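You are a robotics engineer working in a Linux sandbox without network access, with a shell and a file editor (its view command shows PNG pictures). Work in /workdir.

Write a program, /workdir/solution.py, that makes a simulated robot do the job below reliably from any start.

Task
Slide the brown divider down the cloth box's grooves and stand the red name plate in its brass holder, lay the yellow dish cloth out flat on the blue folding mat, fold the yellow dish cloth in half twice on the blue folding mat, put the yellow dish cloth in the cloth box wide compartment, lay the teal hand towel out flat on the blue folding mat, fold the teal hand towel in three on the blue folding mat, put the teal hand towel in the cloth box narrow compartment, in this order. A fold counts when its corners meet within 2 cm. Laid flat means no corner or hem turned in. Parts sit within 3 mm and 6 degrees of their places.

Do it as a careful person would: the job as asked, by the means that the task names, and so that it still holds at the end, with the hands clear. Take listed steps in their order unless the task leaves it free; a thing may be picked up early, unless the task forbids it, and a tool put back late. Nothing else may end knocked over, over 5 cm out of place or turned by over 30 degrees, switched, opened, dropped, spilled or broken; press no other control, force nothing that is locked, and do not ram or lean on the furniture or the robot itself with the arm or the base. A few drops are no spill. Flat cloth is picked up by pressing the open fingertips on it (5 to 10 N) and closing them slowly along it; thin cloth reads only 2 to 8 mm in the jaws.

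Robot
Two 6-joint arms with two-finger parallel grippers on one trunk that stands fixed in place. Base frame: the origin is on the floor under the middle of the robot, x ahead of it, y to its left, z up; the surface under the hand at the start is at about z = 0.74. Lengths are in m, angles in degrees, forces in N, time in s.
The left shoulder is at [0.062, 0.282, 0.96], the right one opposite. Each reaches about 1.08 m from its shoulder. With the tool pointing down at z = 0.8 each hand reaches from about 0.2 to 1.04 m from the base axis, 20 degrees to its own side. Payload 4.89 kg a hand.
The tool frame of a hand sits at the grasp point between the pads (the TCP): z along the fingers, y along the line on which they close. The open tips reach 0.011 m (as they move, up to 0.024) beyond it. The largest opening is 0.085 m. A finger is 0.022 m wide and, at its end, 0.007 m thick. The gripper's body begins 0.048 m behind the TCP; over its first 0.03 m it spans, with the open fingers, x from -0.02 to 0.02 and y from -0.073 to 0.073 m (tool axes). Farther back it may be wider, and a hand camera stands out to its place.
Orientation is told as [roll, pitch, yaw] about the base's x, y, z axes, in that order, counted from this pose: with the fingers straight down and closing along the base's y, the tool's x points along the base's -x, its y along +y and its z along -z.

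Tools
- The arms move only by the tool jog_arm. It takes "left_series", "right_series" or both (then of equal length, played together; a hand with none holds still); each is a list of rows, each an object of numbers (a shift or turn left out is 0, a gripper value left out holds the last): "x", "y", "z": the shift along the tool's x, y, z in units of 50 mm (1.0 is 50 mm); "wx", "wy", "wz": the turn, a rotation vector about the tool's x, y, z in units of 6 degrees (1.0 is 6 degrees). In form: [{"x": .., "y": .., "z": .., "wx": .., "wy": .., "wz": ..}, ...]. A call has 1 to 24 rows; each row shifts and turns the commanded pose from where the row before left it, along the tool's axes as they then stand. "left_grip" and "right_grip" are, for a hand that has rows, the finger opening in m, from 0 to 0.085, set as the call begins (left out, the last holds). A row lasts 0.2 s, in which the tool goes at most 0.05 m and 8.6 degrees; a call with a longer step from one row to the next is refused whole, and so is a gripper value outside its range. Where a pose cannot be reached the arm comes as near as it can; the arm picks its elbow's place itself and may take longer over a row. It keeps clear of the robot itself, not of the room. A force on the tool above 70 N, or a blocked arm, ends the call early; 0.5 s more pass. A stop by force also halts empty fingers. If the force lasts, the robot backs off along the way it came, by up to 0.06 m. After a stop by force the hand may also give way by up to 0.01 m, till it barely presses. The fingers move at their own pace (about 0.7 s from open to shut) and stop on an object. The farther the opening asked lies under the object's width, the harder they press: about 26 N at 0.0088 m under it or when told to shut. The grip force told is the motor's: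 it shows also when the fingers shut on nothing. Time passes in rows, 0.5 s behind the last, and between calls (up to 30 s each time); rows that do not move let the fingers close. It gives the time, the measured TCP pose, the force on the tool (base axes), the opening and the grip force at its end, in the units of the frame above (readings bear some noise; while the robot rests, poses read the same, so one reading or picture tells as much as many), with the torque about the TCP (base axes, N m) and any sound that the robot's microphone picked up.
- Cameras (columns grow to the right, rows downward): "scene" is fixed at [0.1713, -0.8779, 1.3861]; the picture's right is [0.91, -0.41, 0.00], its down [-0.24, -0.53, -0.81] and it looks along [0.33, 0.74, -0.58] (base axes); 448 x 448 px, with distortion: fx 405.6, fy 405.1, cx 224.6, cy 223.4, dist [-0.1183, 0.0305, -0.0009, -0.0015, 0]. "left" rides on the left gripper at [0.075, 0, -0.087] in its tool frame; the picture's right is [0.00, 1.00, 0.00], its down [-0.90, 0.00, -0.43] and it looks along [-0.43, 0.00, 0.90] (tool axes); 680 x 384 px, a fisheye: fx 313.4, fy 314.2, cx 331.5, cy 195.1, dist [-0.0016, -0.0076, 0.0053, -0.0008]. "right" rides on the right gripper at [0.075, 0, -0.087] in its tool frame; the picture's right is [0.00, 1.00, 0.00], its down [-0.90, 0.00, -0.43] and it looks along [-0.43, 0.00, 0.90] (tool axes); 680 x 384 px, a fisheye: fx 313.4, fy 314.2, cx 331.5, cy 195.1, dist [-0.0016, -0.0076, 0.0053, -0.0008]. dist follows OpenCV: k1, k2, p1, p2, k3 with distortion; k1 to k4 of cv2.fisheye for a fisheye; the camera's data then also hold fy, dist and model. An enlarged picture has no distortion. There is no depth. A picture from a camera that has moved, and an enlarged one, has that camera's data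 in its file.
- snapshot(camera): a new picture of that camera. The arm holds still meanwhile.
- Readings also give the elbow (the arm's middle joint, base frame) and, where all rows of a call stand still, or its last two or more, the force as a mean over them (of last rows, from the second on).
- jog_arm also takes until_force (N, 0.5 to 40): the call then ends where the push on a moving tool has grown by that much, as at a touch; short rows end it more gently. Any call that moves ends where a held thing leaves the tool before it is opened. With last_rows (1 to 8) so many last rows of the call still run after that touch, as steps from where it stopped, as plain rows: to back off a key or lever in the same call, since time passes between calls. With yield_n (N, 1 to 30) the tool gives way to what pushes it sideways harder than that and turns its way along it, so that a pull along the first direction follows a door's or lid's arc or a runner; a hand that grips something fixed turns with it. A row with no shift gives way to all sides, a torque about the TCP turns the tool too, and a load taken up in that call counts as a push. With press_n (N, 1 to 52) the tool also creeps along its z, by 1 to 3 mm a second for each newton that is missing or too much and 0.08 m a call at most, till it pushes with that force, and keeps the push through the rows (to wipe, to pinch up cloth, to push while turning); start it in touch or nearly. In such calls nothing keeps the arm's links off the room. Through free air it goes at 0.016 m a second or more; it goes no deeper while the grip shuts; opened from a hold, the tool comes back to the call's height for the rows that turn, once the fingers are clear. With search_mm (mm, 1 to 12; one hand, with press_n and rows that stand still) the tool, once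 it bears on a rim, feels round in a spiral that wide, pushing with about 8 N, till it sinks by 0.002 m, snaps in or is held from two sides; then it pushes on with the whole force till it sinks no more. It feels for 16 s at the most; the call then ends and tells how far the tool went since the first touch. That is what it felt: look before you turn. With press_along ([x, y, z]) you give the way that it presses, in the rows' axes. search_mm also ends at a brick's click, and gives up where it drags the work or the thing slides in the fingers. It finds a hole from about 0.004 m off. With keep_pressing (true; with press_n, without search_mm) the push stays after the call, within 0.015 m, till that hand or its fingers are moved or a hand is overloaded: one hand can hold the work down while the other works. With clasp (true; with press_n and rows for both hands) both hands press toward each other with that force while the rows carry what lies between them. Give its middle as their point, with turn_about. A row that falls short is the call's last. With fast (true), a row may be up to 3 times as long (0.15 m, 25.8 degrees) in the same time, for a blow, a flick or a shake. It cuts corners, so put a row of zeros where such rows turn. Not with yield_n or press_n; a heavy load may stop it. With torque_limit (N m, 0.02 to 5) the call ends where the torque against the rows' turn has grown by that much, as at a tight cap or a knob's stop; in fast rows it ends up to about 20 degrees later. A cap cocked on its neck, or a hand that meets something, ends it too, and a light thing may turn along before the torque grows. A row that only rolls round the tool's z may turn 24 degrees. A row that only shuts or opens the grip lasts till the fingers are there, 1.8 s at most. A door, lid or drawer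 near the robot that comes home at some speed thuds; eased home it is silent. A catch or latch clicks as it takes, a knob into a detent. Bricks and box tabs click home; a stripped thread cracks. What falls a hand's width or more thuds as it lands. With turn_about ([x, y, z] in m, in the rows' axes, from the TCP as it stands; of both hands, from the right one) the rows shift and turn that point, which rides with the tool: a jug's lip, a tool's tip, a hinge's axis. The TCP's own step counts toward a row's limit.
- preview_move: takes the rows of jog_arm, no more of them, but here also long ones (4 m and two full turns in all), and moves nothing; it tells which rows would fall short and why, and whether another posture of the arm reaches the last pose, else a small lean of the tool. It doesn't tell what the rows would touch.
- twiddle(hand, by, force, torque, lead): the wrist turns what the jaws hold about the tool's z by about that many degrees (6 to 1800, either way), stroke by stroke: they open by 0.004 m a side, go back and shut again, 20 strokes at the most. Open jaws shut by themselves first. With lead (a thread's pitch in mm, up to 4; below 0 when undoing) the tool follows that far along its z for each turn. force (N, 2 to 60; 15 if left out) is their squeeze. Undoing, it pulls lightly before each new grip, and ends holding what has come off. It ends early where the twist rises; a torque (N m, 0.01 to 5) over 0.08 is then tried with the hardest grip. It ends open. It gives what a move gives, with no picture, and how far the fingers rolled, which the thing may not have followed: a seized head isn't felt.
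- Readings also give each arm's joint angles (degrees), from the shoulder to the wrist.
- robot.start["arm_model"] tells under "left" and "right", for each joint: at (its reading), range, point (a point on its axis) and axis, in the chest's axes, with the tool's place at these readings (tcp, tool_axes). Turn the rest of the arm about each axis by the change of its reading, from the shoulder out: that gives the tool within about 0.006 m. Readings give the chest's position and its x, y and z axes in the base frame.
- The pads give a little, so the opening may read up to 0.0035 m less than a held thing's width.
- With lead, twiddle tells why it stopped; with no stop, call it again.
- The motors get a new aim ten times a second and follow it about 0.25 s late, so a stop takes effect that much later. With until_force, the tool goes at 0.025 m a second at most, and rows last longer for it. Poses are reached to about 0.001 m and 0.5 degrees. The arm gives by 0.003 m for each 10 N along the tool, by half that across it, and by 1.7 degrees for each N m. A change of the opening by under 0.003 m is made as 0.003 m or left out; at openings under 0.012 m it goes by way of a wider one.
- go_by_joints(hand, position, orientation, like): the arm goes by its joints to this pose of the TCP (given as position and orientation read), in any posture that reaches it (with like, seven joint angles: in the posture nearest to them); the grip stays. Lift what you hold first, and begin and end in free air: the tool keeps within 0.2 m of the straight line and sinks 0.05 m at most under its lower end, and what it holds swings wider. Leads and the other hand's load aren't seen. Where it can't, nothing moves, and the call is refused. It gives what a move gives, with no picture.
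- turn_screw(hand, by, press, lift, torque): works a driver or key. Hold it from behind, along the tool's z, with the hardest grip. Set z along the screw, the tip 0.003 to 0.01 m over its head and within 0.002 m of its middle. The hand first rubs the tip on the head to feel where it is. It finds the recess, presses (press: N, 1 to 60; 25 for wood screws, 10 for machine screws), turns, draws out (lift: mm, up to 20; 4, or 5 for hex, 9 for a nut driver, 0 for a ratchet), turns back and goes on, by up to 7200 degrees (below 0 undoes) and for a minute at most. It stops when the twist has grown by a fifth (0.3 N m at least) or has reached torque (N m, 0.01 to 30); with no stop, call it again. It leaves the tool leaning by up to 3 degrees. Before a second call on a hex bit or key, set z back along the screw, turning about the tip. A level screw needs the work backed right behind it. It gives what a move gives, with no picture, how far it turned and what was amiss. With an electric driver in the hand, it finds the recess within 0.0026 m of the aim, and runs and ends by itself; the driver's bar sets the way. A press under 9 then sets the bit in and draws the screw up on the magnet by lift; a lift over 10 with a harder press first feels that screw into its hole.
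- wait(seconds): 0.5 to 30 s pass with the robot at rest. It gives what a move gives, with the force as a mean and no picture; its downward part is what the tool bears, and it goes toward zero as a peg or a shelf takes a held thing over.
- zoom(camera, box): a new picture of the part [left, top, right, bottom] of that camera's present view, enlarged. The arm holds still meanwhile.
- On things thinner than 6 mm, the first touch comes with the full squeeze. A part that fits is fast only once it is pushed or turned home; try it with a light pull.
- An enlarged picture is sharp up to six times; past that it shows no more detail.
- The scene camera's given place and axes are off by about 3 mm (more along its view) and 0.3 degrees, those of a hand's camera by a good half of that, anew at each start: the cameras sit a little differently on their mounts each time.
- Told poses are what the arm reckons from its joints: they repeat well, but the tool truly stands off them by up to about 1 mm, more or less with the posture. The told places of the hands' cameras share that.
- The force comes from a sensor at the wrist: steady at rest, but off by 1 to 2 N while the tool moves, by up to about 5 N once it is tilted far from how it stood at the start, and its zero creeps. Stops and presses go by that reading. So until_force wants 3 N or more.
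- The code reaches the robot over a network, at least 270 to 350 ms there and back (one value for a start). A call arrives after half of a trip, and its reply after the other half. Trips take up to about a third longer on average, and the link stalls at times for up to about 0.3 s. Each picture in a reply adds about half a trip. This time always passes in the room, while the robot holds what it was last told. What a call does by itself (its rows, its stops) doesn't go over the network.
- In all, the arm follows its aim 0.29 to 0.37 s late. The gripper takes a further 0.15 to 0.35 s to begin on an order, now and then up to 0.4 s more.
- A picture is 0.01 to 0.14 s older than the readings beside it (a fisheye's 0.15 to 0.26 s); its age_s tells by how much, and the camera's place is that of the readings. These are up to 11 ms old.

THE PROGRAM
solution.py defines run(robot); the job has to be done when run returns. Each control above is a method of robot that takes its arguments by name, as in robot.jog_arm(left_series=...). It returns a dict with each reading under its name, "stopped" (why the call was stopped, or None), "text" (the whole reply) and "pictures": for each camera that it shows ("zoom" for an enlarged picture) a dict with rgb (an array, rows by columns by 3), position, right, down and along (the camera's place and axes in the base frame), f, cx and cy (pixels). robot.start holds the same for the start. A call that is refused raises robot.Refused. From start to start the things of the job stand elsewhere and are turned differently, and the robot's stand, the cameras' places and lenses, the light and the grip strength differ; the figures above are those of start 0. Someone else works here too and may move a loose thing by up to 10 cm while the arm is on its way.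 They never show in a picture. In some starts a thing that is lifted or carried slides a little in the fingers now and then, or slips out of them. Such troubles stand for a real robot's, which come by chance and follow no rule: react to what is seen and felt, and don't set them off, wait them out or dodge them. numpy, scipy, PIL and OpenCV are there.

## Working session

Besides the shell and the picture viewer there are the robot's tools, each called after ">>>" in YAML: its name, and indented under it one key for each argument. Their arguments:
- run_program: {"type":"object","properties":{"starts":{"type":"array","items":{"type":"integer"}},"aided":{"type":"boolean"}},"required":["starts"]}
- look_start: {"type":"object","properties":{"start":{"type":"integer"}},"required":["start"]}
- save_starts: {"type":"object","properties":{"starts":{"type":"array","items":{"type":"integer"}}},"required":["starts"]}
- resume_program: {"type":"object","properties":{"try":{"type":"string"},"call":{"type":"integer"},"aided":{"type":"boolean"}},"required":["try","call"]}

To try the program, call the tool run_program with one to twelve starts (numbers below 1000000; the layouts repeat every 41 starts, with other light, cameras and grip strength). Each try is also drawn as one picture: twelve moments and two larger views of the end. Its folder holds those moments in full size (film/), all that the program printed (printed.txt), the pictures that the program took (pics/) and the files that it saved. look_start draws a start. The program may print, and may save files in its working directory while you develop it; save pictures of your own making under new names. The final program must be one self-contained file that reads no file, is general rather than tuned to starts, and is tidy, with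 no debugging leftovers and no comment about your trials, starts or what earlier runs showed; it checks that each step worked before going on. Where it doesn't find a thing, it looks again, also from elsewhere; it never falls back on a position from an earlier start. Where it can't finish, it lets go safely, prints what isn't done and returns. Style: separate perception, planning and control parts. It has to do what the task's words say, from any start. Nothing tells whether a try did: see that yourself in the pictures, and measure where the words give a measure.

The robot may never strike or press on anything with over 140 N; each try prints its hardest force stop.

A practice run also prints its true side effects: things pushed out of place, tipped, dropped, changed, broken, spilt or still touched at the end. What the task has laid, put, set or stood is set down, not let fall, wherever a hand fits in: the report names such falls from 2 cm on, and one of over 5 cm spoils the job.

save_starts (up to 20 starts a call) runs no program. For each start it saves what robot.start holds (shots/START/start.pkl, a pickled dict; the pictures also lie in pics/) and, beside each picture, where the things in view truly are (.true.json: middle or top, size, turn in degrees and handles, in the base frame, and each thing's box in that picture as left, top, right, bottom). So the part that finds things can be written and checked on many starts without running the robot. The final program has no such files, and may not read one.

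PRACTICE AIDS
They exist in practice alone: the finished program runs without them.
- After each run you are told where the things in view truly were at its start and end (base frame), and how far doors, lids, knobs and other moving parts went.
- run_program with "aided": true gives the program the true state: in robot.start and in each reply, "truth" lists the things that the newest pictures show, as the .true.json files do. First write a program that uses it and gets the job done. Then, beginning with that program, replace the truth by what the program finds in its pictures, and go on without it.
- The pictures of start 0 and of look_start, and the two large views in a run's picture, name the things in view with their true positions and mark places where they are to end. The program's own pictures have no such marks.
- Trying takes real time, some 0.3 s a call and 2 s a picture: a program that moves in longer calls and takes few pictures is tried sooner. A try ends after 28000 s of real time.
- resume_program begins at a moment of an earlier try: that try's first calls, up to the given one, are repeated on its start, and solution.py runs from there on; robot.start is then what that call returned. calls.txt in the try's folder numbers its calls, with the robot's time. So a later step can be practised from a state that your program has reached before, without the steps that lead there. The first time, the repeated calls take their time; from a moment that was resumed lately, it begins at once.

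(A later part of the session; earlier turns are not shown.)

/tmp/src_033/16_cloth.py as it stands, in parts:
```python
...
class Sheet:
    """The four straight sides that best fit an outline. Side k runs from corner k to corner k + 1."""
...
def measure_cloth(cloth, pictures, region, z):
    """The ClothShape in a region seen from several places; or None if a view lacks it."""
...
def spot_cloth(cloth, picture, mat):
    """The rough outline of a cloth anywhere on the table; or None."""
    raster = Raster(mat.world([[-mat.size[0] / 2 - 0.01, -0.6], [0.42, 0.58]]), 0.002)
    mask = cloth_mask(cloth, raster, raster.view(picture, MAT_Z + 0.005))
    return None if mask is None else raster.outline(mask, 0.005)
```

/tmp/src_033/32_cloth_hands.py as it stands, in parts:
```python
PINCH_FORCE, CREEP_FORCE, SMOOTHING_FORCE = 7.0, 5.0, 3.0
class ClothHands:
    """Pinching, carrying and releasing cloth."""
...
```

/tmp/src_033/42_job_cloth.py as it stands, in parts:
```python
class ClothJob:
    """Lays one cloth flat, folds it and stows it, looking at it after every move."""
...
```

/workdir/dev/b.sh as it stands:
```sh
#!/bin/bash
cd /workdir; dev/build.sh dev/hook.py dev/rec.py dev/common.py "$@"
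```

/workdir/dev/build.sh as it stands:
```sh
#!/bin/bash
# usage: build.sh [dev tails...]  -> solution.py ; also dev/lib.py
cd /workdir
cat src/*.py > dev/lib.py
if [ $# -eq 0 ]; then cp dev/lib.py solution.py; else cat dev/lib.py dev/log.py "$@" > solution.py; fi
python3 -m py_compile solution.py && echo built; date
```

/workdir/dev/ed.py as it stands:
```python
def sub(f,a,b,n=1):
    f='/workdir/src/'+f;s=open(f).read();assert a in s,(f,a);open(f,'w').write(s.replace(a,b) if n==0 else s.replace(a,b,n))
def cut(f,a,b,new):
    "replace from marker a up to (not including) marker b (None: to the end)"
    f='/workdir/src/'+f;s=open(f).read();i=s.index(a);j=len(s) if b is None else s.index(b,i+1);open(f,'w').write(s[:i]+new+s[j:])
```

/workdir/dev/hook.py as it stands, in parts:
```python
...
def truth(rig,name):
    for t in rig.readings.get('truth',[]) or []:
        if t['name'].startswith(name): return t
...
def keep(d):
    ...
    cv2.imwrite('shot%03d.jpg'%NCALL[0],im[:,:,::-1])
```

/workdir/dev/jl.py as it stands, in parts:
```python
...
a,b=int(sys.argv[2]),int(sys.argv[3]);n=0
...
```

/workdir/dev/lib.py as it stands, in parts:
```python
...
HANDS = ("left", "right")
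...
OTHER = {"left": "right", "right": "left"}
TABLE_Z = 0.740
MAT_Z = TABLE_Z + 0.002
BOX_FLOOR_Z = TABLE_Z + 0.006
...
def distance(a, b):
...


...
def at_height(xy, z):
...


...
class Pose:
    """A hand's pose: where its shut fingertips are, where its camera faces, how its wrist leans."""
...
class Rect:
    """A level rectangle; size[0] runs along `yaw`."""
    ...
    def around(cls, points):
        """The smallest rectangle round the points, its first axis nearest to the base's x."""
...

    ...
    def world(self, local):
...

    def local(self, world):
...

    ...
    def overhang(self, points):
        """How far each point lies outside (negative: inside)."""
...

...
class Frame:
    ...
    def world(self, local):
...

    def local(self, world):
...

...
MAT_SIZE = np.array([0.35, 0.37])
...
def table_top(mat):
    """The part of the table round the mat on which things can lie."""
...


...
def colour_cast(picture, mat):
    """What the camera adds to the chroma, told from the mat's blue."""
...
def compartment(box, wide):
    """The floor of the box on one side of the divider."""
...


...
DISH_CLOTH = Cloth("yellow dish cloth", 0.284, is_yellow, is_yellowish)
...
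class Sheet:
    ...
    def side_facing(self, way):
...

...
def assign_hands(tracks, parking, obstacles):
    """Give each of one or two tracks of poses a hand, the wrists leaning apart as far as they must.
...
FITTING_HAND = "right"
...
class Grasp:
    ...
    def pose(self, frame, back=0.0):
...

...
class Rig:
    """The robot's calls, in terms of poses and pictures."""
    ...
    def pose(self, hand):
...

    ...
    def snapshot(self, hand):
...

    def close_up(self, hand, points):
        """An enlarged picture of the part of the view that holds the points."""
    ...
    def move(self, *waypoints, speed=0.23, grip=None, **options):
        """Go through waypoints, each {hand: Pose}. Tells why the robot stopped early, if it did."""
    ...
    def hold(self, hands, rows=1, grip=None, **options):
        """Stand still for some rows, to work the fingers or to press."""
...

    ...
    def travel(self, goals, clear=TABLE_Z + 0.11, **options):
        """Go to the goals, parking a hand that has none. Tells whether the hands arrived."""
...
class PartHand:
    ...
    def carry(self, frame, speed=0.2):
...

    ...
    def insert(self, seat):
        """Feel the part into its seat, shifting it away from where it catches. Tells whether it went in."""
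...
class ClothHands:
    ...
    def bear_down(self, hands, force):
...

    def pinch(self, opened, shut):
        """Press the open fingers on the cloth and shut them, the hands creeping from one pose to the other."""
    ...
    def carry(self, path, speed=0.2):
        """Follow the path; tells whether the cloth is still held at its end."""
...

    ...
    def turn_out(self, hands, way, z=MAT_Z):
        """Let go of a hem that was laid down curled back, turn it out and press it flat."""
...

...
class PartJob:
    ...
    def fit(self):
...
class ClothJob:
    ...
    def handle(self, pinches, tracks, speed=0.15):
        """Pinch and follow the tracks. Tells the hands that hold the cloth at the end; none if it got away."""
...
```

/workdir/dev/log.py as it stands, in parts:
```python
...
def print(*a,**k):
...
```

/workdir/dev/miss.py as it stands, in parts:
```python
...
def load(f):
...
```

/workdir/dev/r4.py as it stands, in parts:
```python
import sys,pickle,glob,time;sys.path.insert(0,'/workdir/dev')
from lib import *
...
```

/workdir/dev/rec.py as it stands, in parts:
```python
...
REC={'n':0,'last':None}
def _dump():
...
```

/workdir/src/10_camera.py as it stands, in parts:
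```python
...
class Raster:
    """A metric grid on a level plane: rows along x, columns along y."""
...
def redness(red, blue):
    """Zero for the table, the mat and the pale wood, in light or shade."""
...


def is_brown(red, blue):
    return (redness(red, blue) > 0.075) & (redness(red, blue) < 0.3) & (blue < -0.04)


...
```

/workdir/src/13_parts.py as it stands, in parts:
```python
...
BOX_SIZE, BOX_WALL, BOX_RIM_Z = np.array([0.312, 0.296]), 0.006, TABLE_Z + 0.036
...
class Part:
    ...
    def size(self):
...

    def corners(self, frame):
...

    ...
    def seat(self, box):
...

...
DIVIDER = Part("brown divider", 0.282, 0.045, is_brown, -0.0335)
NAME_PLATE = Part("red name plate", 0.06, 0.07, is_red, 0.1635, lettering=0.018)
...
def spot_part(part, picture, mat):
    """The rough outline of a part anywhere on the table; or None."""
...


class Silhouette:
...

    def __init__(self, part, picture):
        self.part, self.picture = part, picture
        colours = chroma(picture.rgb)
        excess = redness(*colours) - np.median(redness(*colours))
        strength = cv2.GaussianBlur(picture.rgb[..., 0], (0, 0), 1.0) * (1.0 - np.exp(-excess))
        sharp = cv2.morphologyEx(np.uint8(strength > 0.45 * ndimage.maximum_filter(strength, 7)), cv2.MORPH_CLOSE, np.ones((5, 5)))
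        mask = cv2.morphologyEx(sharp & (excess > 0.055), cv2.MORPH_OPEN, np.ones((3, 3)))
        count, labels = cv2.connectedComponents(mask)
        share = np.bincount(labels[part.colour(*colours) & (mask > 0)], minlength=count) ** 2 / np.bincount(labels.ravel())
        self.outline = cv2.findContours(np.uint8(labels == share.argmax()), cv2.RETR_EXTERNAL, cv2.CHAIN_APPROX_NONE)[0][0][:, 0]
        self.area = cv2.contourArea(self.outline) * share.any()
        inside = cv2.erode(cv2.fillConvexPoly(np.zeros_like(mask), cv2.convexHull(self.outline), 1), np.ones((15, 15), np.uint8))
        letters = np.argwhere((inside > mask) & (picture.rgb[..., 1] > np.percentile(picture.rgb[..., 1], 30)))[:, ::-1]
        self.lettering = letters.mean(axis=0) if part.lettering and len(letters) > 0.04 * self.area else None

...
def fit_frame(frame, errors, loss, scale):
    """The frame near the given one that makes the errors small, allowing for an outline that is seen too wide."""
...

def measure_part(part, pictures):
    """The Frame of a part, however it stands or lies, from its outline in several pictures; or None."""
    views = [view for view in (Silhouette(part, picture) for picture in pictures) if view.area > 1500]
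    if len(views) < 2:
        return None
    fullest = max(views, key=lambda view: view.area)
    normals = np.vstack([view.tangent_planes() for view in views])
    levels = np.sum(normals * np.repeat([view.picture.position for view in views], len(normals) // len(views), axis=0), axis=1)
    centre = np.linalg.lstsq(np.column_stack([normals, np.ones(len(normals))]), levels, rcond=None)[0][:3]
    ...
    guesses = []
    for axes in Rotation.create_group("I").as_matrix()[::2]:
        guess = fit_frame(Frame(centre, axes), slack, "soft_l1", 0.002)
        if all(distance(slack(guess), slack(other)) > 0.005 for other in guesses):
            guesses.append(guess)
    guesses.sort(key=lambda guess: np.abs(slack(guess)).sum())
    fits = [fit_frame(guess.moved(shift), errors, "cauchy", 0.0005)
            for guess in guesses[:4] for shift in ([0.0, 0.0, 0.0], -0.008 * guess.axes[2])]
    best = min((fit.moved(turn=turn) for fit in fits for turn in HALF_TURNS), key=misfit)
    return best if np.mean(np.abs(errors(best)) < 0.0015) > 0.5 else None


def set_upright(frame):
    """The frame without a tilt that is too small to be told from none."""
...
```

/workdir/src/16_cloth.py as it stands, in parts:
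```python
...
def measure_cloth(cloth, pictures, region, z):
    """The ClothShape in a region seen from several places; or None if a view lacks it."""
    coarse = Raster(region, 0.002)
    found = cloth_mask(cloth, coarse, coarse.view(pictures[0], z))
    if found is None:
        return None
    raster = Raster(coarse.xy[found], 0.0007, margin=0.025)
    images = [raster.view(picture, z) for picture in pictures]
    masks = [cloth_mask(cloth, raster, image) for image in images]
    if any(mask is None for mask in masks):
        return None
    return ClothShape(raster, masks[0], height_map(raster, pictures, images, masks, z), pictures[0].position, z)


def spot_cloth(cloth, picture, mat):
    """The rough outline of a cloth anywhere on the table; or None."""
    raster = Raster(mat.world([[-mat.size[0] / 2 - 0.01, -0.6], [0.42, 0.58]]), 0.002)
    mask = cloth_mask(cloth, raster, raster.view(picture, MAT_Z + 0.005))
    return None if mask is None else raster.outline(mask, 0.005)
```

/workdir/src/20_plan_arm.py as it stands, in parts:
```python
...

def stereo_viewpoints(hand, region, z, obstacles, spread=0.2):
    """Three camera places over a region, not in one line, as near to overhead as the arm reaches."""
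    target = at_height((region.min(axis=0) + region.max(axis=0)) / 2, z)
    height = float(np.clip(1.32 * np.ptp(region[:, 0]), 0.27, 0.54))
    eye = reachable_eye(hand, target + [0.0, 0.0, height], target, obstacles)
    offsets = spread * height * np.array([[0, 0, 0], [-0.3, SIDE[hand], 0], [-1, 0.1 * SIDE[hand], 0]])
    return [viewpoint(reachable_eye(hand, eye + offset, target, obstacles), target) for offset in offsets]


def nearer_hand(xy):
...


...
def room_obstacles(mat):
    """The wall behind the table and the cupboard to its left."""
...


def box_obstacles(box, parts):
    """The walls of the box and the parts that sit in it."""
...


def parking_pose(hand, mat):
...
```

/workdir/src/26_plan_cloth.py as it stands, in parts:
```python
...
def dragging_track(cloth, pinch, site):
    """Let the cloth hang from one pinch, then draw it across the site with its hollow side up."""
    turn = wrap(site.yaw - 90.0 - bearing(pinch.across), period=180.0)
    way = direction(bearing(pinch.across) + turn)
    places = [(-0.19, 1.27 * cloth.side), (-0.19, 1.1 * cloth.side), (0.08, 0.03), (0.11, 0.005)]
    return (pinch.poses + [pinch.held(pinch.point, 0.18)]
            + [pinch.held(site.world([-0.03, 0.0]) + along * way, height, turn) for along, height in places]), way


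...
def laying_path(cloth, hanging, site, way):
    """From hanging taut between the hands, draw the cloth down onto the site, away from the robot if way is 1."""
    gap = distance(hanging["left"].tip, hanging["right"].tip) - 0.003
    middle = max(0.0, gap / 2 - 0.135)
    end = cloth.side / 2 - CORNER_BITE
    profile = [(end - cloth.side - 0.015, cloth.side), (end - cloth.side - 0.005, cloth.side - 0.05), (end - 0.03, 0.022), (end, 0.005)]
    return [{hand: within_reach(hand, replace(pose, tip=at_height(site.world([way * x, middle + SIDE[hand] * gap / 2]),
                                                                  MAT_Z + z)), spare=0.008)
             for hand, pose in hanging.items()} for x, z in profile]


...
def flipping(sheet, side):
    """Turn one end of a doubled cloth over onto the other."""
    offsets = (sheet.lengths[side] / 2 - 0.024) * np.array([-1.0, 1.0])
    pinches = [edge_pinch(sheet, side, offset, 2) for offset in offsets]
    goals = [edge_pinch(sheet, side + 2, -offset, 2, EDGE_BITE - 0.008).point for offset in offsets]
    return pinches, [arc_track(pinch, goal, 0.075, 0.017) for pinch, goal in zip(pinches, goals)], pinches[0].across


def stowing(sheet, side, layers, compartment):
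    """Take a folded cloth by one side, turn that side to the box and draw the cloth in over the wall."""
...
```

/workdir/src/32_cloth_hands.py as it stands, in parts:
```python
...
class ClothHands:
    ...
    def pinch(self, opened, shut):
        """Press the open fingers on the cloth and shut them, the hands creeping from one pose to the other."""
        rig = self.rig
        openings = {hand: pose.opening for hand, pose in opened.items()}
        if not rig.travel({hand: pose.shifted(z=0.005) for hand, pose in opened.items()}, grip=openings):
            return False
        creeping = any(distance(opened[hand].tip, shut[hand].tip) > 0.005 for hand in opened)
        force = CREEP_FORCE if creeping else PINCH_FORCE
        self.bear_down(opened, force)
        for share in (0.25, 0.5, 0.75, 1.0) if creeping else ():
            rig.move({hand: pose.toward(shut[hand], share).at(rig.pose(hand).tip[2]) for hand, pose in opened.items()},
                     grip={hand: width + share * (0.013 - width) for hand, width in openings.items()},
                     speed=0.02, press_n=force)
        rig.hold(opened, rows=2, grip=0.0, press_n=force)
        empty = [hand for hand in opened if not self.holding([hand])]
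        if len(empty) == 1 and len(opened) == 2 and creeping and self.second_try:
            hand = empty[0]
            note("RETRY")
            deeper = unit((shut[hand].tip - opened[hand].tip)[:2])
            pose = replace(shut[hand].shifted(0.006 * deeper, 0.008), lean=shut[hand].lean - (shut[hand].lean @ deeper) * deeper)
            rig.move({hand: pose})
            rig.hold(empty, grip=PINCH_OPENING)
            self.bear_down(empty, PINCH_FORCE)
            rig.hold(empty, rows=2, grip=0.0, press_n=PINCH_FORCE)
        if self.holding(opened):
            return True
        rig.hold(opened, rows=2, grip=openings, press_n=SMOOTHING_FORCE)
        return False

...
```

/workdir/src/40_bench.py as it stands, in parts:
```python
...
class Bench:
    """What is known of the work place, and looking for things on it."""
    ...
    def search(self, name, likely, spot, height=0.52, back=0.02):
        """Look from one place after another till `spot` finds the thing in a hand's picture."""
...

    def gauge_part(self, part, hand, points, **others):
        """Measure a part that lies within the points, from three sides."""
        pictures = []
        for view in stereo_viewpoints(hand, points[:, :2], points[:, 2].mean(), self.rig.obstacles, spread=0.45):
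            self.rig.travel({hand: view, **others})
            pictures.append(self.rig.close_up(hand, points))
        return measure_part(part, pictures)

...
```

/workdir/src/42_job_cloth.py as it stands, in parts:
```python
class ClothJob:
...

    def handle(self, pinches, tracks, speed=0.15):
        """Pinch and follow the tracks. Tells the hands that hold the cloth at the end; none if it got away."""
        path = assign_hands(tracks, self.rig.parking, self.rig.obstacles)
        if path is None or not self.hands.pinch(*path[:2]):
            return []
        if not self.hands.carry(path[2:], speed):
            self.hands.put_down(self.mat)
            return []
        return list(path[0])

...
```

View /tmp/m.png

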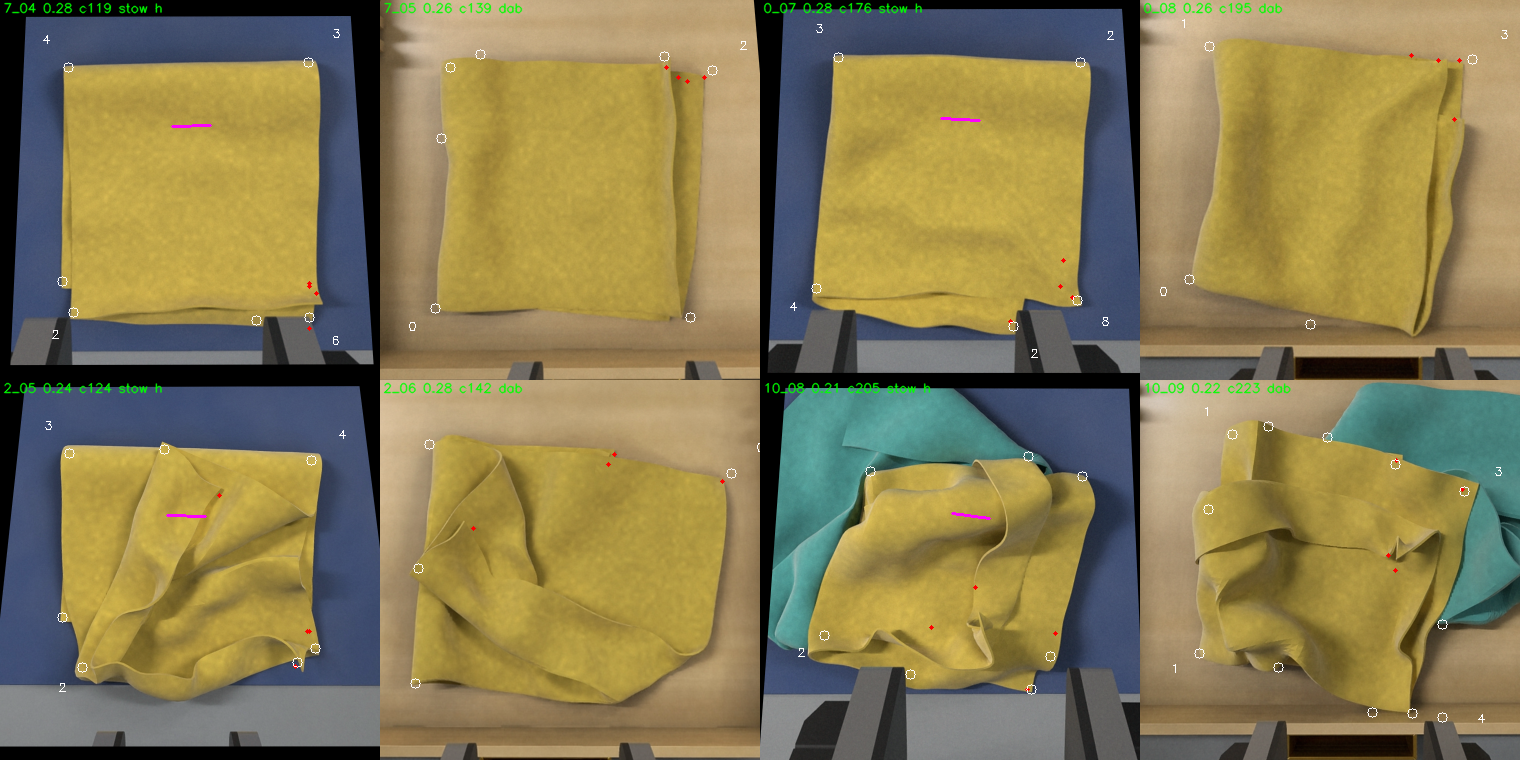

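```bash
cd /workdir && cp -r src dev/src_v2 && cat > /tmp/e.py <<'E'
import sys;sys.path.insert(0,'/workdir/dev')
from ed import *
sub('10_camera.py','(redness(red, blue) < 0.3) & (blue < -0.04)','(redness(red, blue) < 0.3) & (blue < 0.12)')
sub('13_parts.py','def measure_part(part, pictures):','def measure_part(part, pictures, expected):')
sub('13_parts.py','''    best = min((fit.moved''','''    if distance(centre, expected.centre) < 0.03:
        fits.append(fit_frame(expected, errors, "cauchy", 0.0005))
    best = min((fit.moved''')
cut('40_bench.py','    def gauge_part',None,'''    def close_ups(self, hand, points, spread):
        """Enlarged pictures, from three sides, of what lies within the points."""
        pictures = []
        for view in stereo_viewpoints(hand, points[:, :2], points[:, 2].mean(), self.rig.obstacles, spread):
            self.rig.travel({hand: view})
            pictures.append(self.rig.close_up(hand, points))
        return pictures

    def find_part(self, part, likely):
        """Where a part stands or lies."""
        def measure(picture):
            rough = spot_part(part, picture, self.mat)
            if rough is None:
                return None
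            region = Rect.around(rough).corners(0.035)
            hand = FITTING_HAND if self.mat.local(rough)[:, 1].mean() < 0.12 else OTHER[FITTING_HAND]
            points = np.vstack([at_height(region, TABLE_Z), at_height(region, TABLE_Z + 0.06)])
            return measure_part(part, self.close_ups(hand, points, 0.45), part.seat(self.box))

        return set_upright(self.search(part.name, likely, measure, height=0.42, back=0.2))

    def find_cloth(self, cloth, likely):
        """How a cloth lies; measured anew if it reaches beyond the place where it was spotted."""
        def measure(picture):
            outline = spot_cloth(cloth, picture, self.mat)
            for _ in range(0 if outline is None else 3):
                region = Rect((outline.min(axis=0) + outline.max(axis=0)) / 2, np.ptp(outline, axis=0) + 0.04, 0.0)
                z = BOX_FLOOR_Z if self.box.overhang(region.centre) < 0.0 else MAT_Z
                pictures = self.close_ups(nearer_hand(region.centre), at_height(region.corners(), z + 0.005), 0.2)
                shape = measure_cloth(cloth, pictures, region.corners(0.03), z)
                if shape is None or region.overhang(shape.seen).max() < -0.005:
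                    return shape
                outline = shape.seen
            return None

        return self.search(cloth.name, likely, measure)
''')
sub('20_plan_arm.py','obstacles, spread=0.2):','obstacles, spread):')
sub('16_cloth.py','''    if any(mask is None for mask in masks):''','''    if any(mask is None or np.mean(mask[masks[0]]) < 0.8 for mask in masks):''')
sub('16_cloth.py','or None if a view lacks it.','or None if the views do not agree on it.')
sub('16_cloth.py','Raster(mat.world([[-mat.size[0] / 2 - 0.01, -0.6], [0.42, 0.58]]), 0.002)','Raster(table_top(mat).corners(0.01), 0.002)')
sub('32_cloth_hands.py','if creeping else ():','if creeping else (1.0,):')
sub('32_cloth_hands.py','rig.hold(opened, rows=2, grip=0.0, press_n=force)','rig.hold(opened, grip=0.0)')
sub('32_cloth_hands.py','''            note("RETRY")\n''','')
sub('32_cloth_hands.py','''rig.hold(empty, rows=2, grip=0.0, press_n=PINCH_FORCE)''','''rig.hold(empty, grip=0.013, press_n=PINCH_FORCE)
            rig.hold(empty, grip=0.0)''')
sub('26_plan_cloth.py','(end - 0.03, 0.022), (end, 0.005)]','(end - 0.03, 0.024), (end, 0.01)]')
sub('26_plan_cloth.py','(0.08, 0.03), (0.11, 0.005)]','(0.08, 0.03), (0.11, 0.01)]')
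cut('42_job_cloth.py','    def __init__','    def handle','''    def __init__(self, bench, cloth):
        self.bench, self.rig, self.mat, self.cloth = bench, bench.rig, bench.mat, cloth
        self.hands = ClothHands(bench.rig)
        self.site = replace(bench.mat, centre=bench.mat.world([0.0, -0.018]))
        self.shape = None

    def look(self, likely=None):
        self.shape = self.bench.find_cloth(self.cloth, self.site.centre if likely is None else likely)

''')
E
python3 /tmp/e.py
cat > dev/common.py <<'E'
def note(t):
    REC['last']['note']+=t+' ';print('NOTE',t);_dump()
def lab(robot,mx,my,cloth,fitted=()):
    rig=Rig(robot);b=Bench(rig)
    b.mat=Rect(np.array([mx,my]),MAT_SIZE,0.0)
    b.box=Rect(b.mat.world([0.0075,-0.35]),BOX_SIZE,0.0)
    rig.obstacles=room_obstacles(b.mat)+box_obstacles(b.box,[DIVIDER,NAME_PLATE]);b.fitted=[DIVIDER,NAME_PLATE]
    rig.parking={h:parking_pose(h,b.mat) for h in HANDS}
    for h in HANDS: rig.cast[h]=colour_cast(rig.snapshot(h),b.mat)
    return ClothJob(b,cloth)
def tipshot(rig,h,r=0.045):
    t=rig.pose(h).tip
    keep(rig.close_up(h,t+r*np.array([[1,1,0],[1,-1,0],[-1,1,0],[-1,-1,0],[0,0,1]])).data)
def spread(J,tag=''):
    c=np.array(truth(J.rig,J.cloth.name)['own_corners'])*1000
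    s=Sheet(J.shape.outline)
    _b.print(tag,np.int32((c-c.mean(0)).round()).tolist(),'max %.0f'%max(distance(a,b) for a in c for b in c),'len',np.int32((s.lengths*1000).round()).tolist())
E
sed -i 's/_b.print(tag/_b.print(tag/' dev/common.py; python3 dev/jl.py runs/031_start7/log.txt 97 140 | cut -c1-210
```

```text
#98 r16 t192.1 left=0.05 right=0.05  | l 391 -42 749.9 y-88 F0,-0,1 o50.4 g0 T0.04 | r 394 -133 750.3 y91 F1,-1,1 o50.4 g0 T-0.14 
#99 r5 t194.0 press=5.0  | l 391 -42 744.3 y-88 F-0,0,1 o50.4 g0 T-0.03 | r 395 -133 745.4 y91 F1,-1,1 o50.4 g0 T-0.10 
#100 r3 t195.5 press=5.0  | l 391 -43 741.4 y-88 F-0,-0,2 o50.4 g0 T-0.04 | r 394 -133 742.6 y91 F2,-0,2 o50.4 g0 T-0.29 
#101 r3 t197.1 press=5.0  | l 391 -43 741.1 y-88 F-1,1,5 o50.9 g0 T-0.12 | r 394 -132 740.7 y91 F-0,-1,1 o50.4 g0 T0.02 
#102 r3 t198.7 press=5.0  | l 391 -43 741.0 y-88 F-1,1,6 o50.9 g0 T-0.11 | r 394 -132 740.5 y91 F1,-1,6 o50.4 g0 T-0.20 
#103 r2 t200.7 left=0.0408 right=0.0408 press=5.0  | l 397 -43 742.7 y-88 F-0,-0,7 o41.3 g0 T-0.13 | r 398 -134 741.9 y91 F-4,1,10 o40.8 g2 T-0.35 
#104 r2 t202.3 left=0.0315 right=0.0315 press=5.0  | l 402 -42 743.9 y-88 F-1,-2,8 o31.2 g0 T-0.15 | r 405 -135 743.2 y91 F-3,0,9 o31.7 g2 T-0.36 
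#105 r2 t204.2 left=0.0222 right=0.0222 press=5.0  | l 407 -42 744.1 y-88 F-1,-2,7 o21.6 g0 T-0.06 | r 410 -135 743.9 y91 F-1,0,6 o21.6 g0 T-0.10 
#106 r2 t206.2 left=0.013 right=0.013 press=5.0  | l 410 -41 745.0 y-88 F-4,-1,6 o12.5 g3 T0.00 | r 414 -134 743.9 y91 F-1,-1,6 o12.5 g3 T-0.17 
#107 r2 t209.0 left=0.0 right=0.0 press=5.0  | l 413 -41 751.4 y-88 F3,-2,7 o3.2 g41 T-0.17 | r 415 -134 744.0 y91 F-0,-1,5 o8.8 g38 T-0.11 
#108 r18 t213.6   | l 627 -39 756.4 y-88 F0,-0,7 o3.2 g41 T-0.04 | r 628 -133 757.7 y91 F1,0,1 o8.3 g36 T-0.17 
ACT handle 2 ['left', 'right']
#109 r1 t216.3 left=0.0252 right=0.0303  | l 627 -38 757.2 y-88 F-0,0,0 o24.8 g0 T-0.03 | r 628 -133 757.9 y91 F1,-0,1 o30.4 g0 T-0.17 
#110 r9 t219.1   | l 671 -37 747.7 y-88 F-1,0,1 o24.8 g0 T-0.01 | r 673 -133 751.8 y91 F1,-1,0 o30.4 g0 T-0.13 
#111 r5 t221.1 press=3.0  | l 671 -37 747.0 y-88 F-1,-0,3 o25.3 g0 T0.04 | r 673 -132 747.3 y91 F1,-1,1 o30.4 g0 T-0.10 
#112 r3 t222.7 press=3.0  | l 671 -37 746.8 y-88 F-0,-0,4 o25.3 g0 T0.04 | r 673 -132 746.2 y91 F1,-1,2 o30.4 g0 T-0.13 
#113 r16 t226.9   | l 315 219 998.2 y0 F0,1,1 o24.8 g0 T0.09 | r 569 -100 1066.8 y0 F1,-0,1 o30.4 g0 T-0.03 
#116 r2 t229.3   | r 548 -189 1070.4 y0 F1,-0,1 o30.4 g0 T-0.04 
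#118 r3 t231.4   | r 502 -108 1080.4 y0 F1,-0,1 o30.4 g0 T-0.05 
LOOK 4 y call 119 area 0.262 len [142. 147. 152. 144.] cd [2. 7. 4. 3.] sd [1. 6. 1. 0.] ([[0.661, -0.013, 0.763], [0.657, -0.017, 0.743], [0.655, -0.017, 0.745], [0.681, -0.017, 0.743]], 0.28, 0.763)
NOTE stow
#120 r15 t236.4 right=0.05  | l 316 218 1001.2 y0 F0,0,0 o24.8 g0 T0.04 | r 545 -86 752.7 y-88 F1,0,1 o50.4 g0 T0.18 
#121 r5 t238.4 press=5.0  | r 545 -86 747.8 y-88 F1,-1,0 o50.4 g0 T0.19 
#122 r3 t240.1 press=5.0  | r 545 -86 743.8 y-88 F1,-1,0 o50.4 g0 T0.21 
#123 r3 t241.6 press=5.0  | r 546 -86 740.5 y-88 F0,-0,3 o50.4 g0 T0.06 
#124 r3 t243.2 press=5.0  | r 546 -86 740.4 y-88 F-0,-1,5 o50.4 g0 T0.13 
#125 r1 t245.1 right=0.0408 press=5.0  | r 549 -85 741.8 y-88 F-1,-2,9 o41.3 g2 T0.30 
#126 r2 t246.4 right=0.0315 press=5.0  | r 553 -85 742.8 y-88 F-4,-2,9 o31.7 g1 T0.13 
#127 r2 t247.8 right=0.0222 press=5.0  | r 559 -85 743.5 y-88 F-1,-1,4 o22.1 g0 T0.07 
#128 r2 t249.1 right=0.013 press=5.0  | r 563 -85 744.0 y-88 F-3,-1,8 o13.1 g5 T0.22 
#129 r2 t255.3 right=0.0 press=5.0  | r 563 -85 744.3 y-88 F-2,-2,5 o6.4 g17 T0.08 
#130 r24 t261.0   | r 585 -319 799.7 y0 F1,-1,1 o6.4 g17 T-0.13 
#131 r11 t264.2   | r 584 -481 756.4 y0 F4,-0,8 o6.4 g17 T-0.05 
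ACT handle 1 ['right']
#132 r1 t266.9 right=0.035  | r 584 -480 757.2 y0 F1,-0,0 o35.2 g0 T-0.06 
#133 r5 t268.8   | l 317 219 999.8 y0 F0,0,0 o24.8 g0 T0.02 | r 635 -432 908.5 y0 F0,-0,0 o35.2 g0 T-0.06 
#136 r2 t271.3   | r 626 -488 915.1 y0 F1,-1,-0 o35.2 g0 T-0.10 
#138 r2 t273.2   | r 601 -437 923.8 y0 F1,-1,-0 o35.2 g0 T-0.16 
LOOK 5 y call 139 area 0.296 len [152. 156. 162. 153.] cd [ 8.  4. 12.  9.] sd [2. 3. 4. 4.] ([[0.513, -0.401, 0.767], [0.521, -0.389, 0.747], [0.519, -0.394, 0.748], [0.519, -0.379, 0.747]], 0.26, 0.769)
NOTE dab
#140 r4 t276.1 left=0.0 right=0.0  | l 316 220 999.8 y0 F0,0,-0 o0.0 g33 T-0.02 | r 584 -486 755.0 y0 F1,-1,1 o0.0 g31 T-0.16 
```

```bash
cd /workdir && cat >> dev/common.py <<'E'
WATCH=[None]
_c3=Rig._call
def _c4(self,control,**a):
    r=_c3(self,control,**a)
    t=WATCH[0] and control=='jog_arm' and truth(self,WATCH[0])
    if t: print('   C',' '.join('%d,%d,%d'%(round(c[0]*1000),round(c[1]*1000),round(c[2]*1000-742)) for c in t['own_corners']))
    return r
Rig._call=_c4
E
cat > /tmp/e.py <<'E'
import sys;sys.path.insert(0,'/workdir/dev')
from ed import *
sub('26_plan_cloth.py','EDGE_BITE - 0.008).point','EDGE_BITE + 0.006).point')
E
python3 /tmp/e.py
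cat > dev/t21.py <<'E'
@guarded
def run(robot):
    J=lab(robot,0.52,-0.08,DISH_CLOTH);H=J.hands;rig=J.rig;H.second_try=False;WATCH[0]='yellow'
    J.look();spread(J,'half')
    sheet=Sheet(J.shape.outline);note('fold2')
    p,t,w=flipping(sheet,sheet.side_facing([-1,0]));hs=J.handle(p,t,0.1);hs and H.turn_out(hs,w,MAT_Z+0.007);J.look();spread(J,'quarter')
    comp=compartment(J.bench.box,True)
    sheet=Sheet(J.shape.outline);note('stow')
    p,t,w=stowing(sheet,sheet.side_facing([-1,0]),4,comp)
    path=assign_hands(t,rig.parking,rig.obstacles);H.pinch(*path[:2])
    for q in path[2:]: rig.move(q,speed=0.1)
    rig.hold(list(q),grip=0.035)
    J.look(comp.centre);spread(J,'box')
E
dev/b.sh dev/t21.py
```

```text
built
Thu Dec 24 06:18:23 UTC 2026
```

>>> resume_program:
  try: "runs/031_start7"
  call: 97
  aided: true

```text
start 7: the program ran to its end; ended at 295 s after 63 calls; force stops 0; side effects: none; picture: runs/036_start7/film.png
truly, at the start (base frame, m): brown divider middle [0.764, -0.137, 0.768], turned -82.0 degrees; red name plate middle [0.823, -0.129, 0.781], turned -82.0 degrees; yellow dish cloth middle [0.465, 0.197, 0.76], its own corners [[0.442, 0.217, 0.741], [0.45, 0.134, 0.741], [0.519, 0.186, 0.741], [0.449, 0.303, 0.741]], 25% lying open; blue folding mat top [0.52, -0.08, 0.742], turned -90.0 degrees; cloth box wide compartment top [0.587, -0.43, 0.746], turned -90.0 degrees; teal hand towel middle [0.685, 0.207, 0.754], its own corners [[0.764, 0.254, 0.779], [0.758, 0.172, 0.741], [0.714, 0.081, 0.743], [0.553, 0.208, 0.741]], 45% lying open; cloth box narrow compartment top [0.433, -0.43, 0.746], turned -90.0 degrees; cloth box middle [0.535, -0.43, 0.758], turned -90.0 degrees; slotted rest middle [0.794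, -0.133, 0.749], turned -82.0 degrees
truly, at the end (base frame, m): brown divider middle [0.764, -0.137, 0.768], turned -82.0 degrees; red name plate middle [0.823, -0.129, 0.781], turned -82.0 degrees; yellow dish cloth middle [0.579, -0.454, 0.754], its own corners [[0.499, -0.413, 0.766], [0.515, -0.379, 0.747], [0.502, -0.416, 0.748], [0.505, -0.392, 0.749]], 25% lying open; blue folding mat top [0.52, -0.08, 0.742], turned -90.0 degrees; cloth box wide compartment top [0.587, -0.43, 0.746], turned -90.0 degrees; teal hand towel middle [0.685, 0.207, 0.754], its own corners [[0.764, 0.254, 0.779], [0.758, 0.172, 0.741], [0.714, 0.081, 0.743], [0.553, 0.209, 0.743]], 45% lying open; cloth box narrow compartment top [0.433, -0.43, 0.746], turned -90.0 degrees; cloth box middle [0.535, -0.43, 0.758], turned -90.0 degrees; slotted rest middle [0.794, -0.133, 0.749], turned -82.0 degrees
half [[-146, 0, -4], [141, 0, -4], [142, 2, -2], [-138, -2, 11]] max 288 len [281, 143, 285, 142]
quarter [[-22, -3, 12], [2, 3, -6], [-2, 4, -4], [23, -3, -2]] max 47 len [146, 138, 145, 141]
box [[-6, -13, 14], [10, 21, -6], [-3, -16, -4], [0, 8, -4]] max 42 len [156, 152, 150, 147]
```

```bash
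cd /workdir; cat > dev/cl.py <<'E'
import sys,re
# corner log: python3 dev/cl.py log first last
a,b=int(sys.argv[2]),int(sys.argv[3]);n=0;last=''
for l in open(sys.argv[1]):
    m=re.match(r'\s+#(\d+) jog (\d+) rows real \S+ clock (\S+) (\{.*?\}) (.*)',l)
    if m:
        n=int(m[1]);s='#%d'%n+('P' if 'press' in m[4] else '')
        for h in re.findall(r"\('[lr]'.*?\], [-0-9.e]+, [-0-9.e]+, [-0-9.e]+\)",m[5]):
            h=eval(h)
            if h[1][2]<0.9: s+=' %s %.0f %.0f %.1f F%.0f o%.1f'%(h[0],h[1][0]*1000,h[1][1]*1000,h[1][2]*1000-742,h[4][2],h[5]*1000)
    elif a<=n<=b:
        if l.startswith('   C'):
            if l!=last and ' o' in s: print(s,'|',l[5:].strip())
            last=l
        elif not l.startswith('LOOK'): print(l.rstrip()[:150])
E
python3 dev/cl.py $(ls -d runs/* | tail -1)/log.txt 0 99
```

```text
NOTE fold2
#13P l 392 -42 3.1 F1 o50.4 r 394 -132 -1.2 F2 o50.4 | 370,-18,1 657,-17,1 658,-16,3 379,-19,16
#14P l 393 -43 -0.3 F2 o50.4 r 395 -132 -1.4 F6 o50.4 | 370,-18,1 657,-17,1 658,-16,3 380,-19,16
#16P l 396 -42 0.7 F7 o41.3 r 397 -134 0.0 F8 o40.8 | 377,-18,1 657,-17,1 656,-16,2 382,-21,25
#17P l 401 -41 1.6 F8 o31.2 r 405 -135 1.4 F7 o31.7 | 388,-18,1 657,-17,1 656,-17,3 390,-22,33
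#18P l 406 -39 2.2 F7 o21.6 r 410 -135 2.0 F6 o21.6 | 396,-18,1 657,-17,1 656,-17,3 396,-23,38
#19P l 410 -39 2.8 F10 o12.0 r 413 -134 1.9 F5 o12.0 | 404,-18,1 657,-17,1 654,-16,2 413,-23,41
#20 l 412 -39 2.6 F14 o2.9 r 414 -134 2.2 F5 o4.0 | 410,-17,1 657,-17,1 653,-16,2 410,-25,44
#21 l 616 -40 15.0 F1 o2.9 r 615 -135 14.6 F2 o4.0 | 615,-18,14 657,-17,1 653,-16,2 618,-25,56
ACT handle 2 ['left', 'right']
#22 l 616 -40 15.1 F1 o24.8 r 615 -135 14.4 F1 o25.9 | 615,-28,21 657,-17,1 653,-16,2 628,-29,58
#23 l 661 -39 9.7 F1 o24.8 r 660 -134 10.2 F1 o25.9 | 637,-23,15 657,-17,1 653,-16,2 672,-26,29
#24P l 661 -39 5.7 F0 o24.8 r 660 -134 6.2 F1 o25.9 | 639,-23,10 657,-17,1 653,-16,2 673,-26,24
#25P l 661 -39 4.3 F3 o24.8 r 660 -134 4.8 F1 o25.9 | 639,-23,9 657,-17,1 653,-16,2 673,-26,23
NOTE stow
#40P r 550 -89 -0.6 F9 o41.6 | 633,-22,19 657,-17,1 653,-16,2 678,-23,4
#41P r 558 -89 0.9 F5 o32.0 | 634,-22,19 656,-17,1 653,-16,2 678,-22,4
#42P r 563 -89 1.5 F6 o22.1 | 634,-22,19 656,-17,1 652,-16,2 678,-22,3
#43P r 565 -89 2.2 F6 o13.1 | 633,-22,19 655,-17,1 652,-16,2 677,-22,3
#44 r 565 -89 3.1 F9 o6.4 | 634,-19,20 654,-17,1 651,-16,2 677,-22,3
#45 r 566 -89 26.2 F1 o4.5 | 628,-16,18 653,-16,1 645,-13,3 670,-19,3
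#46 r 563 -110 35.1 F1 o4.5 | 596,-21,17 620,-16,1 610,-15,3 636,-13,2
#47 r 566 -126 40.1 F1 o4.5 | 572,-31,16 590,-23,1 580,-25,3 605,-15,2
#48 r 575 -137 45.1 F1 o4.5 | 556,-43,14 567,-37,1 558,-41,2 579,-24,1
#49 r 587 -140 49.8 F0 o4.5 | 546,-58,12 555,-54,1 547,-59,2 564,-36,1
#50 r 588 -258 64.7 F1 o4.5 | 507,-209,11 512,-199,1 508,-210,2 511,-181,1
#51 r 587 -317 60.5 F0 o4.5 | 502,-251,17 512,-236,1 506,-261,3 508,-234,2
#52 r 586 -461 35.1 F1 o4.5 | 499,-387,24 514,-353,5 501,-390,6 504,-367,6
#53 r 588 -490 25.9 F0 o4.5 | 500,-414,24 516,-379,5 503,-416,6 505,-393,6
#54 r 588 -479 14.1 F4 o4.5 | 500,-414,25 515,-379,5 502,-416,6 505,-393,7
#55 r 587 -479 12.6 F1 o35.2 | 499,-412,24 515,-379,5 502,-416,6 504,-392,7
```

```bash
cd /workdir && python3 - <<'E'
import glob,pickle,numpy as np
for d in sorted(glob.glob('runs/031_*')):
    for f in sorted(glob.glob(d+'/look*.pkl')):
        r=pickle.load(open(f,'rb'));t=r['truth']
        if t and (t['lies_open']>0.9 or any(k in r['note'] for k in('fold2','stow','dab'))):
            c=np.array(t['own_corners'])*1000
            print(d[-2:],r['n'],r['cloth'][0],t['lies_open'],np.int32(c[:,2].round()-742).tolist(),'top',round(t['top_z']*1000-742),r['note'],np.int32((c-c[0])[1:,:2].round()).tolist() if t['lies_open']<.4 else '')
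E
```

```text
t0 2 y 0.95 [10, 1, 1, 17] top 17 smooth4  
t0 3 y 0.96 [10, 1, 1, 11] top 13 hs 
t0 4 y 0.98 [1, 1, 3, 1] top 13 smooth3  
t0 5 y 0.99 [1, 1, 3, 1] top 10 fold1 h 
t0 6 y 0.52 [1, 1, 4, 8] top 15 fold2 h 
t0 7 y 0.28 [9, 1, 2, 14] top 23 stow h [[-6, -7], [-21, -5], [14, -36]]
t0 8 y 0.26 [17, 5, 7, 20] top 39 dab  [[0, 12], [-3, -16], [34, 9]]
t1 2 t 1.0 [9, 12, 4, 14] top 14 pleat h 
t1 3 t 0.35 [1, 1, 19, 22] top 22 stow h [[2, -249], [72, -245], [64, -2]]
t1 4 t 0.26 [7, 5, 8, 7] top 44 dab  [[26, -106], [57, -154], [50, 57]]
10 4 y 0.93 [6, 1, 8, 3] top 36 smooth6  
10 5 y 0.91 [6, 1, 9, 5] top 33 hs 
10 6 y 0.91 [13, 8, 13, 25] top 29 fold1 h 
10 7 y 0.41 [1, 24, 27, 13] top 37 fold2 h 
10 8 y 0.21 [45, 1, 9, 13] top 54 stow h [[59, 30], [27, 46], [23, -26]]
10 9 y 0.22 [52, 39, 25, 13] top 56 dab  [[-38, 43], [-55, 5], [9, 4]]
12 3 t 0.95 [11, 1, 3, 2] top 15 smooth6  
12 4 t 0.97 [10, 1, 3, 1] top 13 hs 
12 5 t 1.0 [1, 9, 9, 13] top 14 smooth1  
12 6 t 1.0 [1, 9, 9, 13] top 14 hs 
12 7 t 0.97 [10, 6, 1, 1] top 16 smooth4  
12 8 t 1.0 [10, 1, 1, 6] top 11 pleat h 
12 9 t 0.34 [1, 10, 19, 22] top 22 stow h [[-37, 237], [23, 257], [66, 18]]
12 10 t 0.19 [5, 6, 7, 32] top 61 dab  [[17, -22], [24, 19], [-59, -121]]
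15 4 y 0.95 [1, 22, 1, 1] top 22 smooth5  
15 5 y 0.98 [1, 27, 1, 1] top 27 hs 
16 1 t 0.91 [1, 1, 2, 14] top 22 smooth7  
16 2 t 0.99 [1, 1, 2, 14] top 14 pleat h 
16 3 t 0.35 [1, 1, 19, 21] top 21 stow h [[5, -247], [75, -245], [59, -2]]
16 4 t 0.33 [10, 5, 22, 46] top 46 dab  [[3, -231], [43, -244], [20, -8]]
t2 2 y 0.97 [11, 1, 1, 18] top 18 smooth1  
t2 3 y 0.98 [11, 1, 1, 17] top 17 fold1 h 
t2 4 y 0.5 [1, 1, 3, 24] top 24 fold2 h 
t2 5 y 0.24 [1, 15, 20, 3] top 41 stow h [[-79, -52], [20, -8], [0, -1]]
t2 6 y 0.28 [5, 26, 5, 21] top 39 dab  [[43, -82], [16, 62], [6, -4]]
t3 2 t 1.0 [8, 1, 1, 5] top 15 smooth1  
t3 3 t 1.0 [8, 1, -1, 2] top 12 hs 
t3 4 t 0.99 [1, 16, 11, 21] top 21 smooth1  
t3 5 t 0.99 [1, 16, 11, 17] top 17 pleat h 
t3 6 t 0.34 [1, 27, 22, 5] top 27 stow h [[66, -12], [56, -249], [-12, -244]]
t3 7 t 0.34 [5, 33, 35, 5] top 35 dab  [[38, -8], [35, -241], [-9, -233]]
t5 2 t 0.99 [1, 2, 11, 12] top 13 pleat h 
t5 3 t 0.34 [1, 1, 17, 22] top 22 stow h [[0, 248], [66, 246], [64, 5]]
t5 4 t 0.2 [5, 5, 9, 9] top 50 dab  [[0, 60], [38, 130], [25, 14]]
t7 2 y 1.0 [11, 1, 1, 11] top 12 fold1 h 
t7 3 y 0.51 [1, 1, 3, 16] top 16 fold2 h 
t7 4 y 0.28 [21, 1, 3, 1] top 21 stow h [[-4, -4], [-6, -4], [20, -4]]
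t7 5 y 0.26 [25, 5, 6, 5] top 27 dab  [[8, 12], [6, 7], [6, 22]]
t9 3 y 0.98 [10, 12, 6, 1] top 12 smooth1  
t9 4 y 0.98 [10, 12, 6, 1] top 12 hs 
t9 5 y 0.96 [4, 1, 1, 10] top 16 smooth5  
t9 6 y 0.95 [1, 1, 1, 10] top 15 hs 
t9 7 y 0.96 [16, 12, 5, 1] top 16 smooth4  
t9 8 y 0.98 [14, 11, 5, 1] top 14 fold1 h 
t9 9 y 0.5 [1, 20, 19, 7] top 21 fold2 h 
t9 10 y 0.25 [1, 3, 7, 8] top 37 stow h [[27, -23], [29, -4], [28, -17]]
t9 11 y 0.26 [5, 9, 9, 12] top 26 dab  [[29, 7], [19, 8], [33, 0]]
```

```bash
cd /workdir && cat > dev/t22.py <<'E'
@guarded
def run(robot):
    J=lab(robot,0.52,-0.08,DISH_CLOTH);H=J.hands;rig=J.rig;WATCH[0]='yellow';h='left'
    P=lambda x,z,y=-0.027:{h:Pose(np.array([x,y,MAT_Z+z]),-90.0)}
    def rep(t):
        rig.move(P(rig.pose(h).tip[0],0.04),speed=0.1);tipshot(rig,h,0.06);_b.print(t,truth(rig,'yellow')['own_corners'][3])
    rig.travel(P(0.395,0.04),grip=0.0);rep('start')
    rig.move(P(0.395,0.004),speed=0.1);rig.hold([h],rows=12,press_n=15);rep('crease')
    rig.move(P(0.405,0.006),P(0.378,0.005),speed=0.06);rig.hold([h],rows=12,press_n=15);rep('tip')
    rig.move(P(0.425,0.006),speed=0.1,grip=0.035);rig.move(P(0.395,0.004),speed=0.04);H.bear_down([h],5)
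    rig.hold([h],rows=2,grip=0.015,press_n=5);tipshot(rig,h);rig.hold([h],rows=2,grip=0.035,press_n=5);rep('decurl')
E
dev/b.sh dev/t22.py; cat dev/show.sh
```

```text
built
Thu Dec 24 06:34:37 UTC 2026
#!/bin/bash
# montage of the newest resume run: looks + zooms not belonging to looks
cd /workdir; d=$(ls -d runs/* | sort | tail -1); date; echo $d
grep -E "LOOK|TRIAL|NOTE|Error|FAILED" $d/log.txt | cut -c1-220
python3 - $d ${1:-6} ${2:-300} ${3:-0.18} <<'P'
import sys,glob,json;sys.path.insert(0,'dev')
from looks import *
d=sys.argv[1];px=int(sys.argv[3])
ims=[draw(f,px,float(sys.argv[4])) for f in sorted(glob.glob(d+'/look*.pkl'))]
for f in sorted(glob.glob(d+'/shot*.jpg')):
    im=cv2.resize(cv2.imread(f),(px,px),interpolation=cv2.INTER_AREA);cv2.putText(im,f.split('shot')[1][:-4],(3,12),0,0.45,(0,255,0),1);ims.append(im)
mont(ims,int(sys.argv[2]),'/tmp/m.png')
P
```

>>> resume_program:
  try: "runs/031_start7"
  call: 97
  aided: true

```text
start 7: the program ran to its end; ended at 220 s after 21 calls; force stops 0; side effects: none; picture: runs/037_start7/film.png
truly, at the start (base frame, m): brown divider middle [0.764, -0.137, 0.768], turned -82.0 degrees; red name plate middle [0.823, -0.129, 0.781], turned -82.0 degrees; yellow dish cloth middle [0.465, 0.197, 0.76], its own corners [[0.442, 0.217, 0.741], [0.45, 0.134, 0.741], [0.519, 0.186, 0.741], [0.449, 0.303, 0.741]], 25% lying open; blue folding mat top [0.52, -0.08, 0.742], turned -90.0 degrees; cloth box wide compartment top [0.587, -0.43, 0.746], turned -90.0 degrees; teal hand towel middle [0.685, 0.207, 0.754], its own corners [[0.764, 0.254, 0.779], [0.758, 0.172, 0.741], [0.714, 0.081, 0.743], [0.553, 0.208, 0.741]], 45% lying open; cloth box narrow compartment top [0.433, -0.43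, 0.746], turned -90.0 degrees; cloth box middle [0.535, -0.43, 0.758], turned -90.0 degrees; slotted rest middle [0.794, -0.133, 0.749], turned -82.0 degrees
truly, at the end (base frame, m): brown divider middle [0.764, -0.137, 0.768], turned -82.0 degrees; red name plate middle [0.823, -0.129, 0.781], turned -82.0 degrees; yellow dish cloth middle [0.513, -0.082, 0.744], its own corners [[0.37, -0.018, 0.743], [0.657, -0.017, 0.743], [0.647, -0.004, 0.743], [0.371, -0.02, 0.75]], 50% lying open; blue folding mat top [0.52, -0.08, 0.742], turned -90.0 degrees; cloth box wide compartment top [0.587, -0.43, 0.746], turned -90.0 degrees; teal hand towel middle [0.685, 0.207, 0.754], its own corners [[0.764, 0.254, 0.779], [0.758, 0.172, 0.741], [0.714, 0.081, 0.743], [0.553, 0.209, 0.743]], 45% lying open; cloth box narrow compartment top [0.433, -0.43, 0.746], turned -90.0 degrees; cloth box middle [0.535, -0.43, 0.758], turned -90.0 degrees; slotted rest middle [0.794, -0.133, 0.749], turned -82.0 degrees
start [0.378, -0.019, 0.758]
crease [0.379, -0.019, 0.758]
tip [0.377, -0.019, 0.757]
decurl [0.371, -0.02, 0.75]
```

```bash
cd /workdir; python3 dev/cl.py $(ls -d runs/* | tail -1)/log.txt 0 99
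```

```text
#3 l 393 -27 39.5 F0 o0.0 | 370,-18,1 657,-17,1 658,-16,3 378,-19,16
#6 l 395 -26 4.7 F1 o0.0 | 370,-18,1 657,-17,1 658,-16,3 379,-19,15
#7P l 396 -26 2.0 F7 o0.0 | 370,-18,1 657,-17,1 658,-16,3 379,-18,12
#8 l 395 -27 34.2 F1 o0.0 | 370,-18,1 657,-17,1 658,-16,3 379,-19,16
#10 l 378 -27 5.4 F1 o0.0 | 370,-18,1 657,-17,1 658,-16,3 372,-19,5
#11P l 378 -28 1.7 F44 o0.0 | 370,-18,0 657,-17,1 658,-16,3 372,-19,1
#12 l 378 -26 35.1 F0 o0.0 | 370,-18,1 657,-17,1 658,-16,3 377,-19,15
#15 l 395 -28 4.6 F1 o34.7 | 370,-18,1 657,-17,1 658,-16,3 372,-19,5
#16P l 396 -27 1.6 F5 o34.7 | 370,-18,1 657,-17,1 658,-16,3 372,-19,1
#17P l 396 -28 2.8 F5 o12.8 | 370,-18,1 657,-17,1 647,-4,1 383,-20,2
#19P l 395 -28 1.8 F3 o34.7 | 370,-18,1 657,-17,1 647,-4,1 371,-19,2
#20 l 395 -26 38.6 F0 o34.7 | 370,-18,1 657,-17,1 647,-4,1 371,-20,8
```

```bash
cd /workdir && cat > dev/t21.py <<'E'
@guarded
def run(robot):
    J=lab(robot,0.52,-0.08,DISH_CLOTH);H=J.hands;rig=J.rig;H.second_try=False;WATCH[0]='yellow'
    J.look()
    sheet=Sheet(J.shape.outline);note('fold2')
    p,t,w=flipping(sheet,sheet.side_facing([1,0]))
    path=assign_hands(t,rig.parking,rig.obstacles);H.pinch(*path[:2]);hs=list(path[0])
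    tipshot(rig,'left');tipshot(rig,'right')
    H.carry(path[2:],0.1);tipshot(rig,'left');tipshot(rig,'right')
    H.turn_out(hs,w,MAT_Z+0.007);J.look();spread(J,'quarter')
E
dev/b.sh dev/t21.py
```

```text
built
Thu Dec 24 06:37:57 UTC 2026
```

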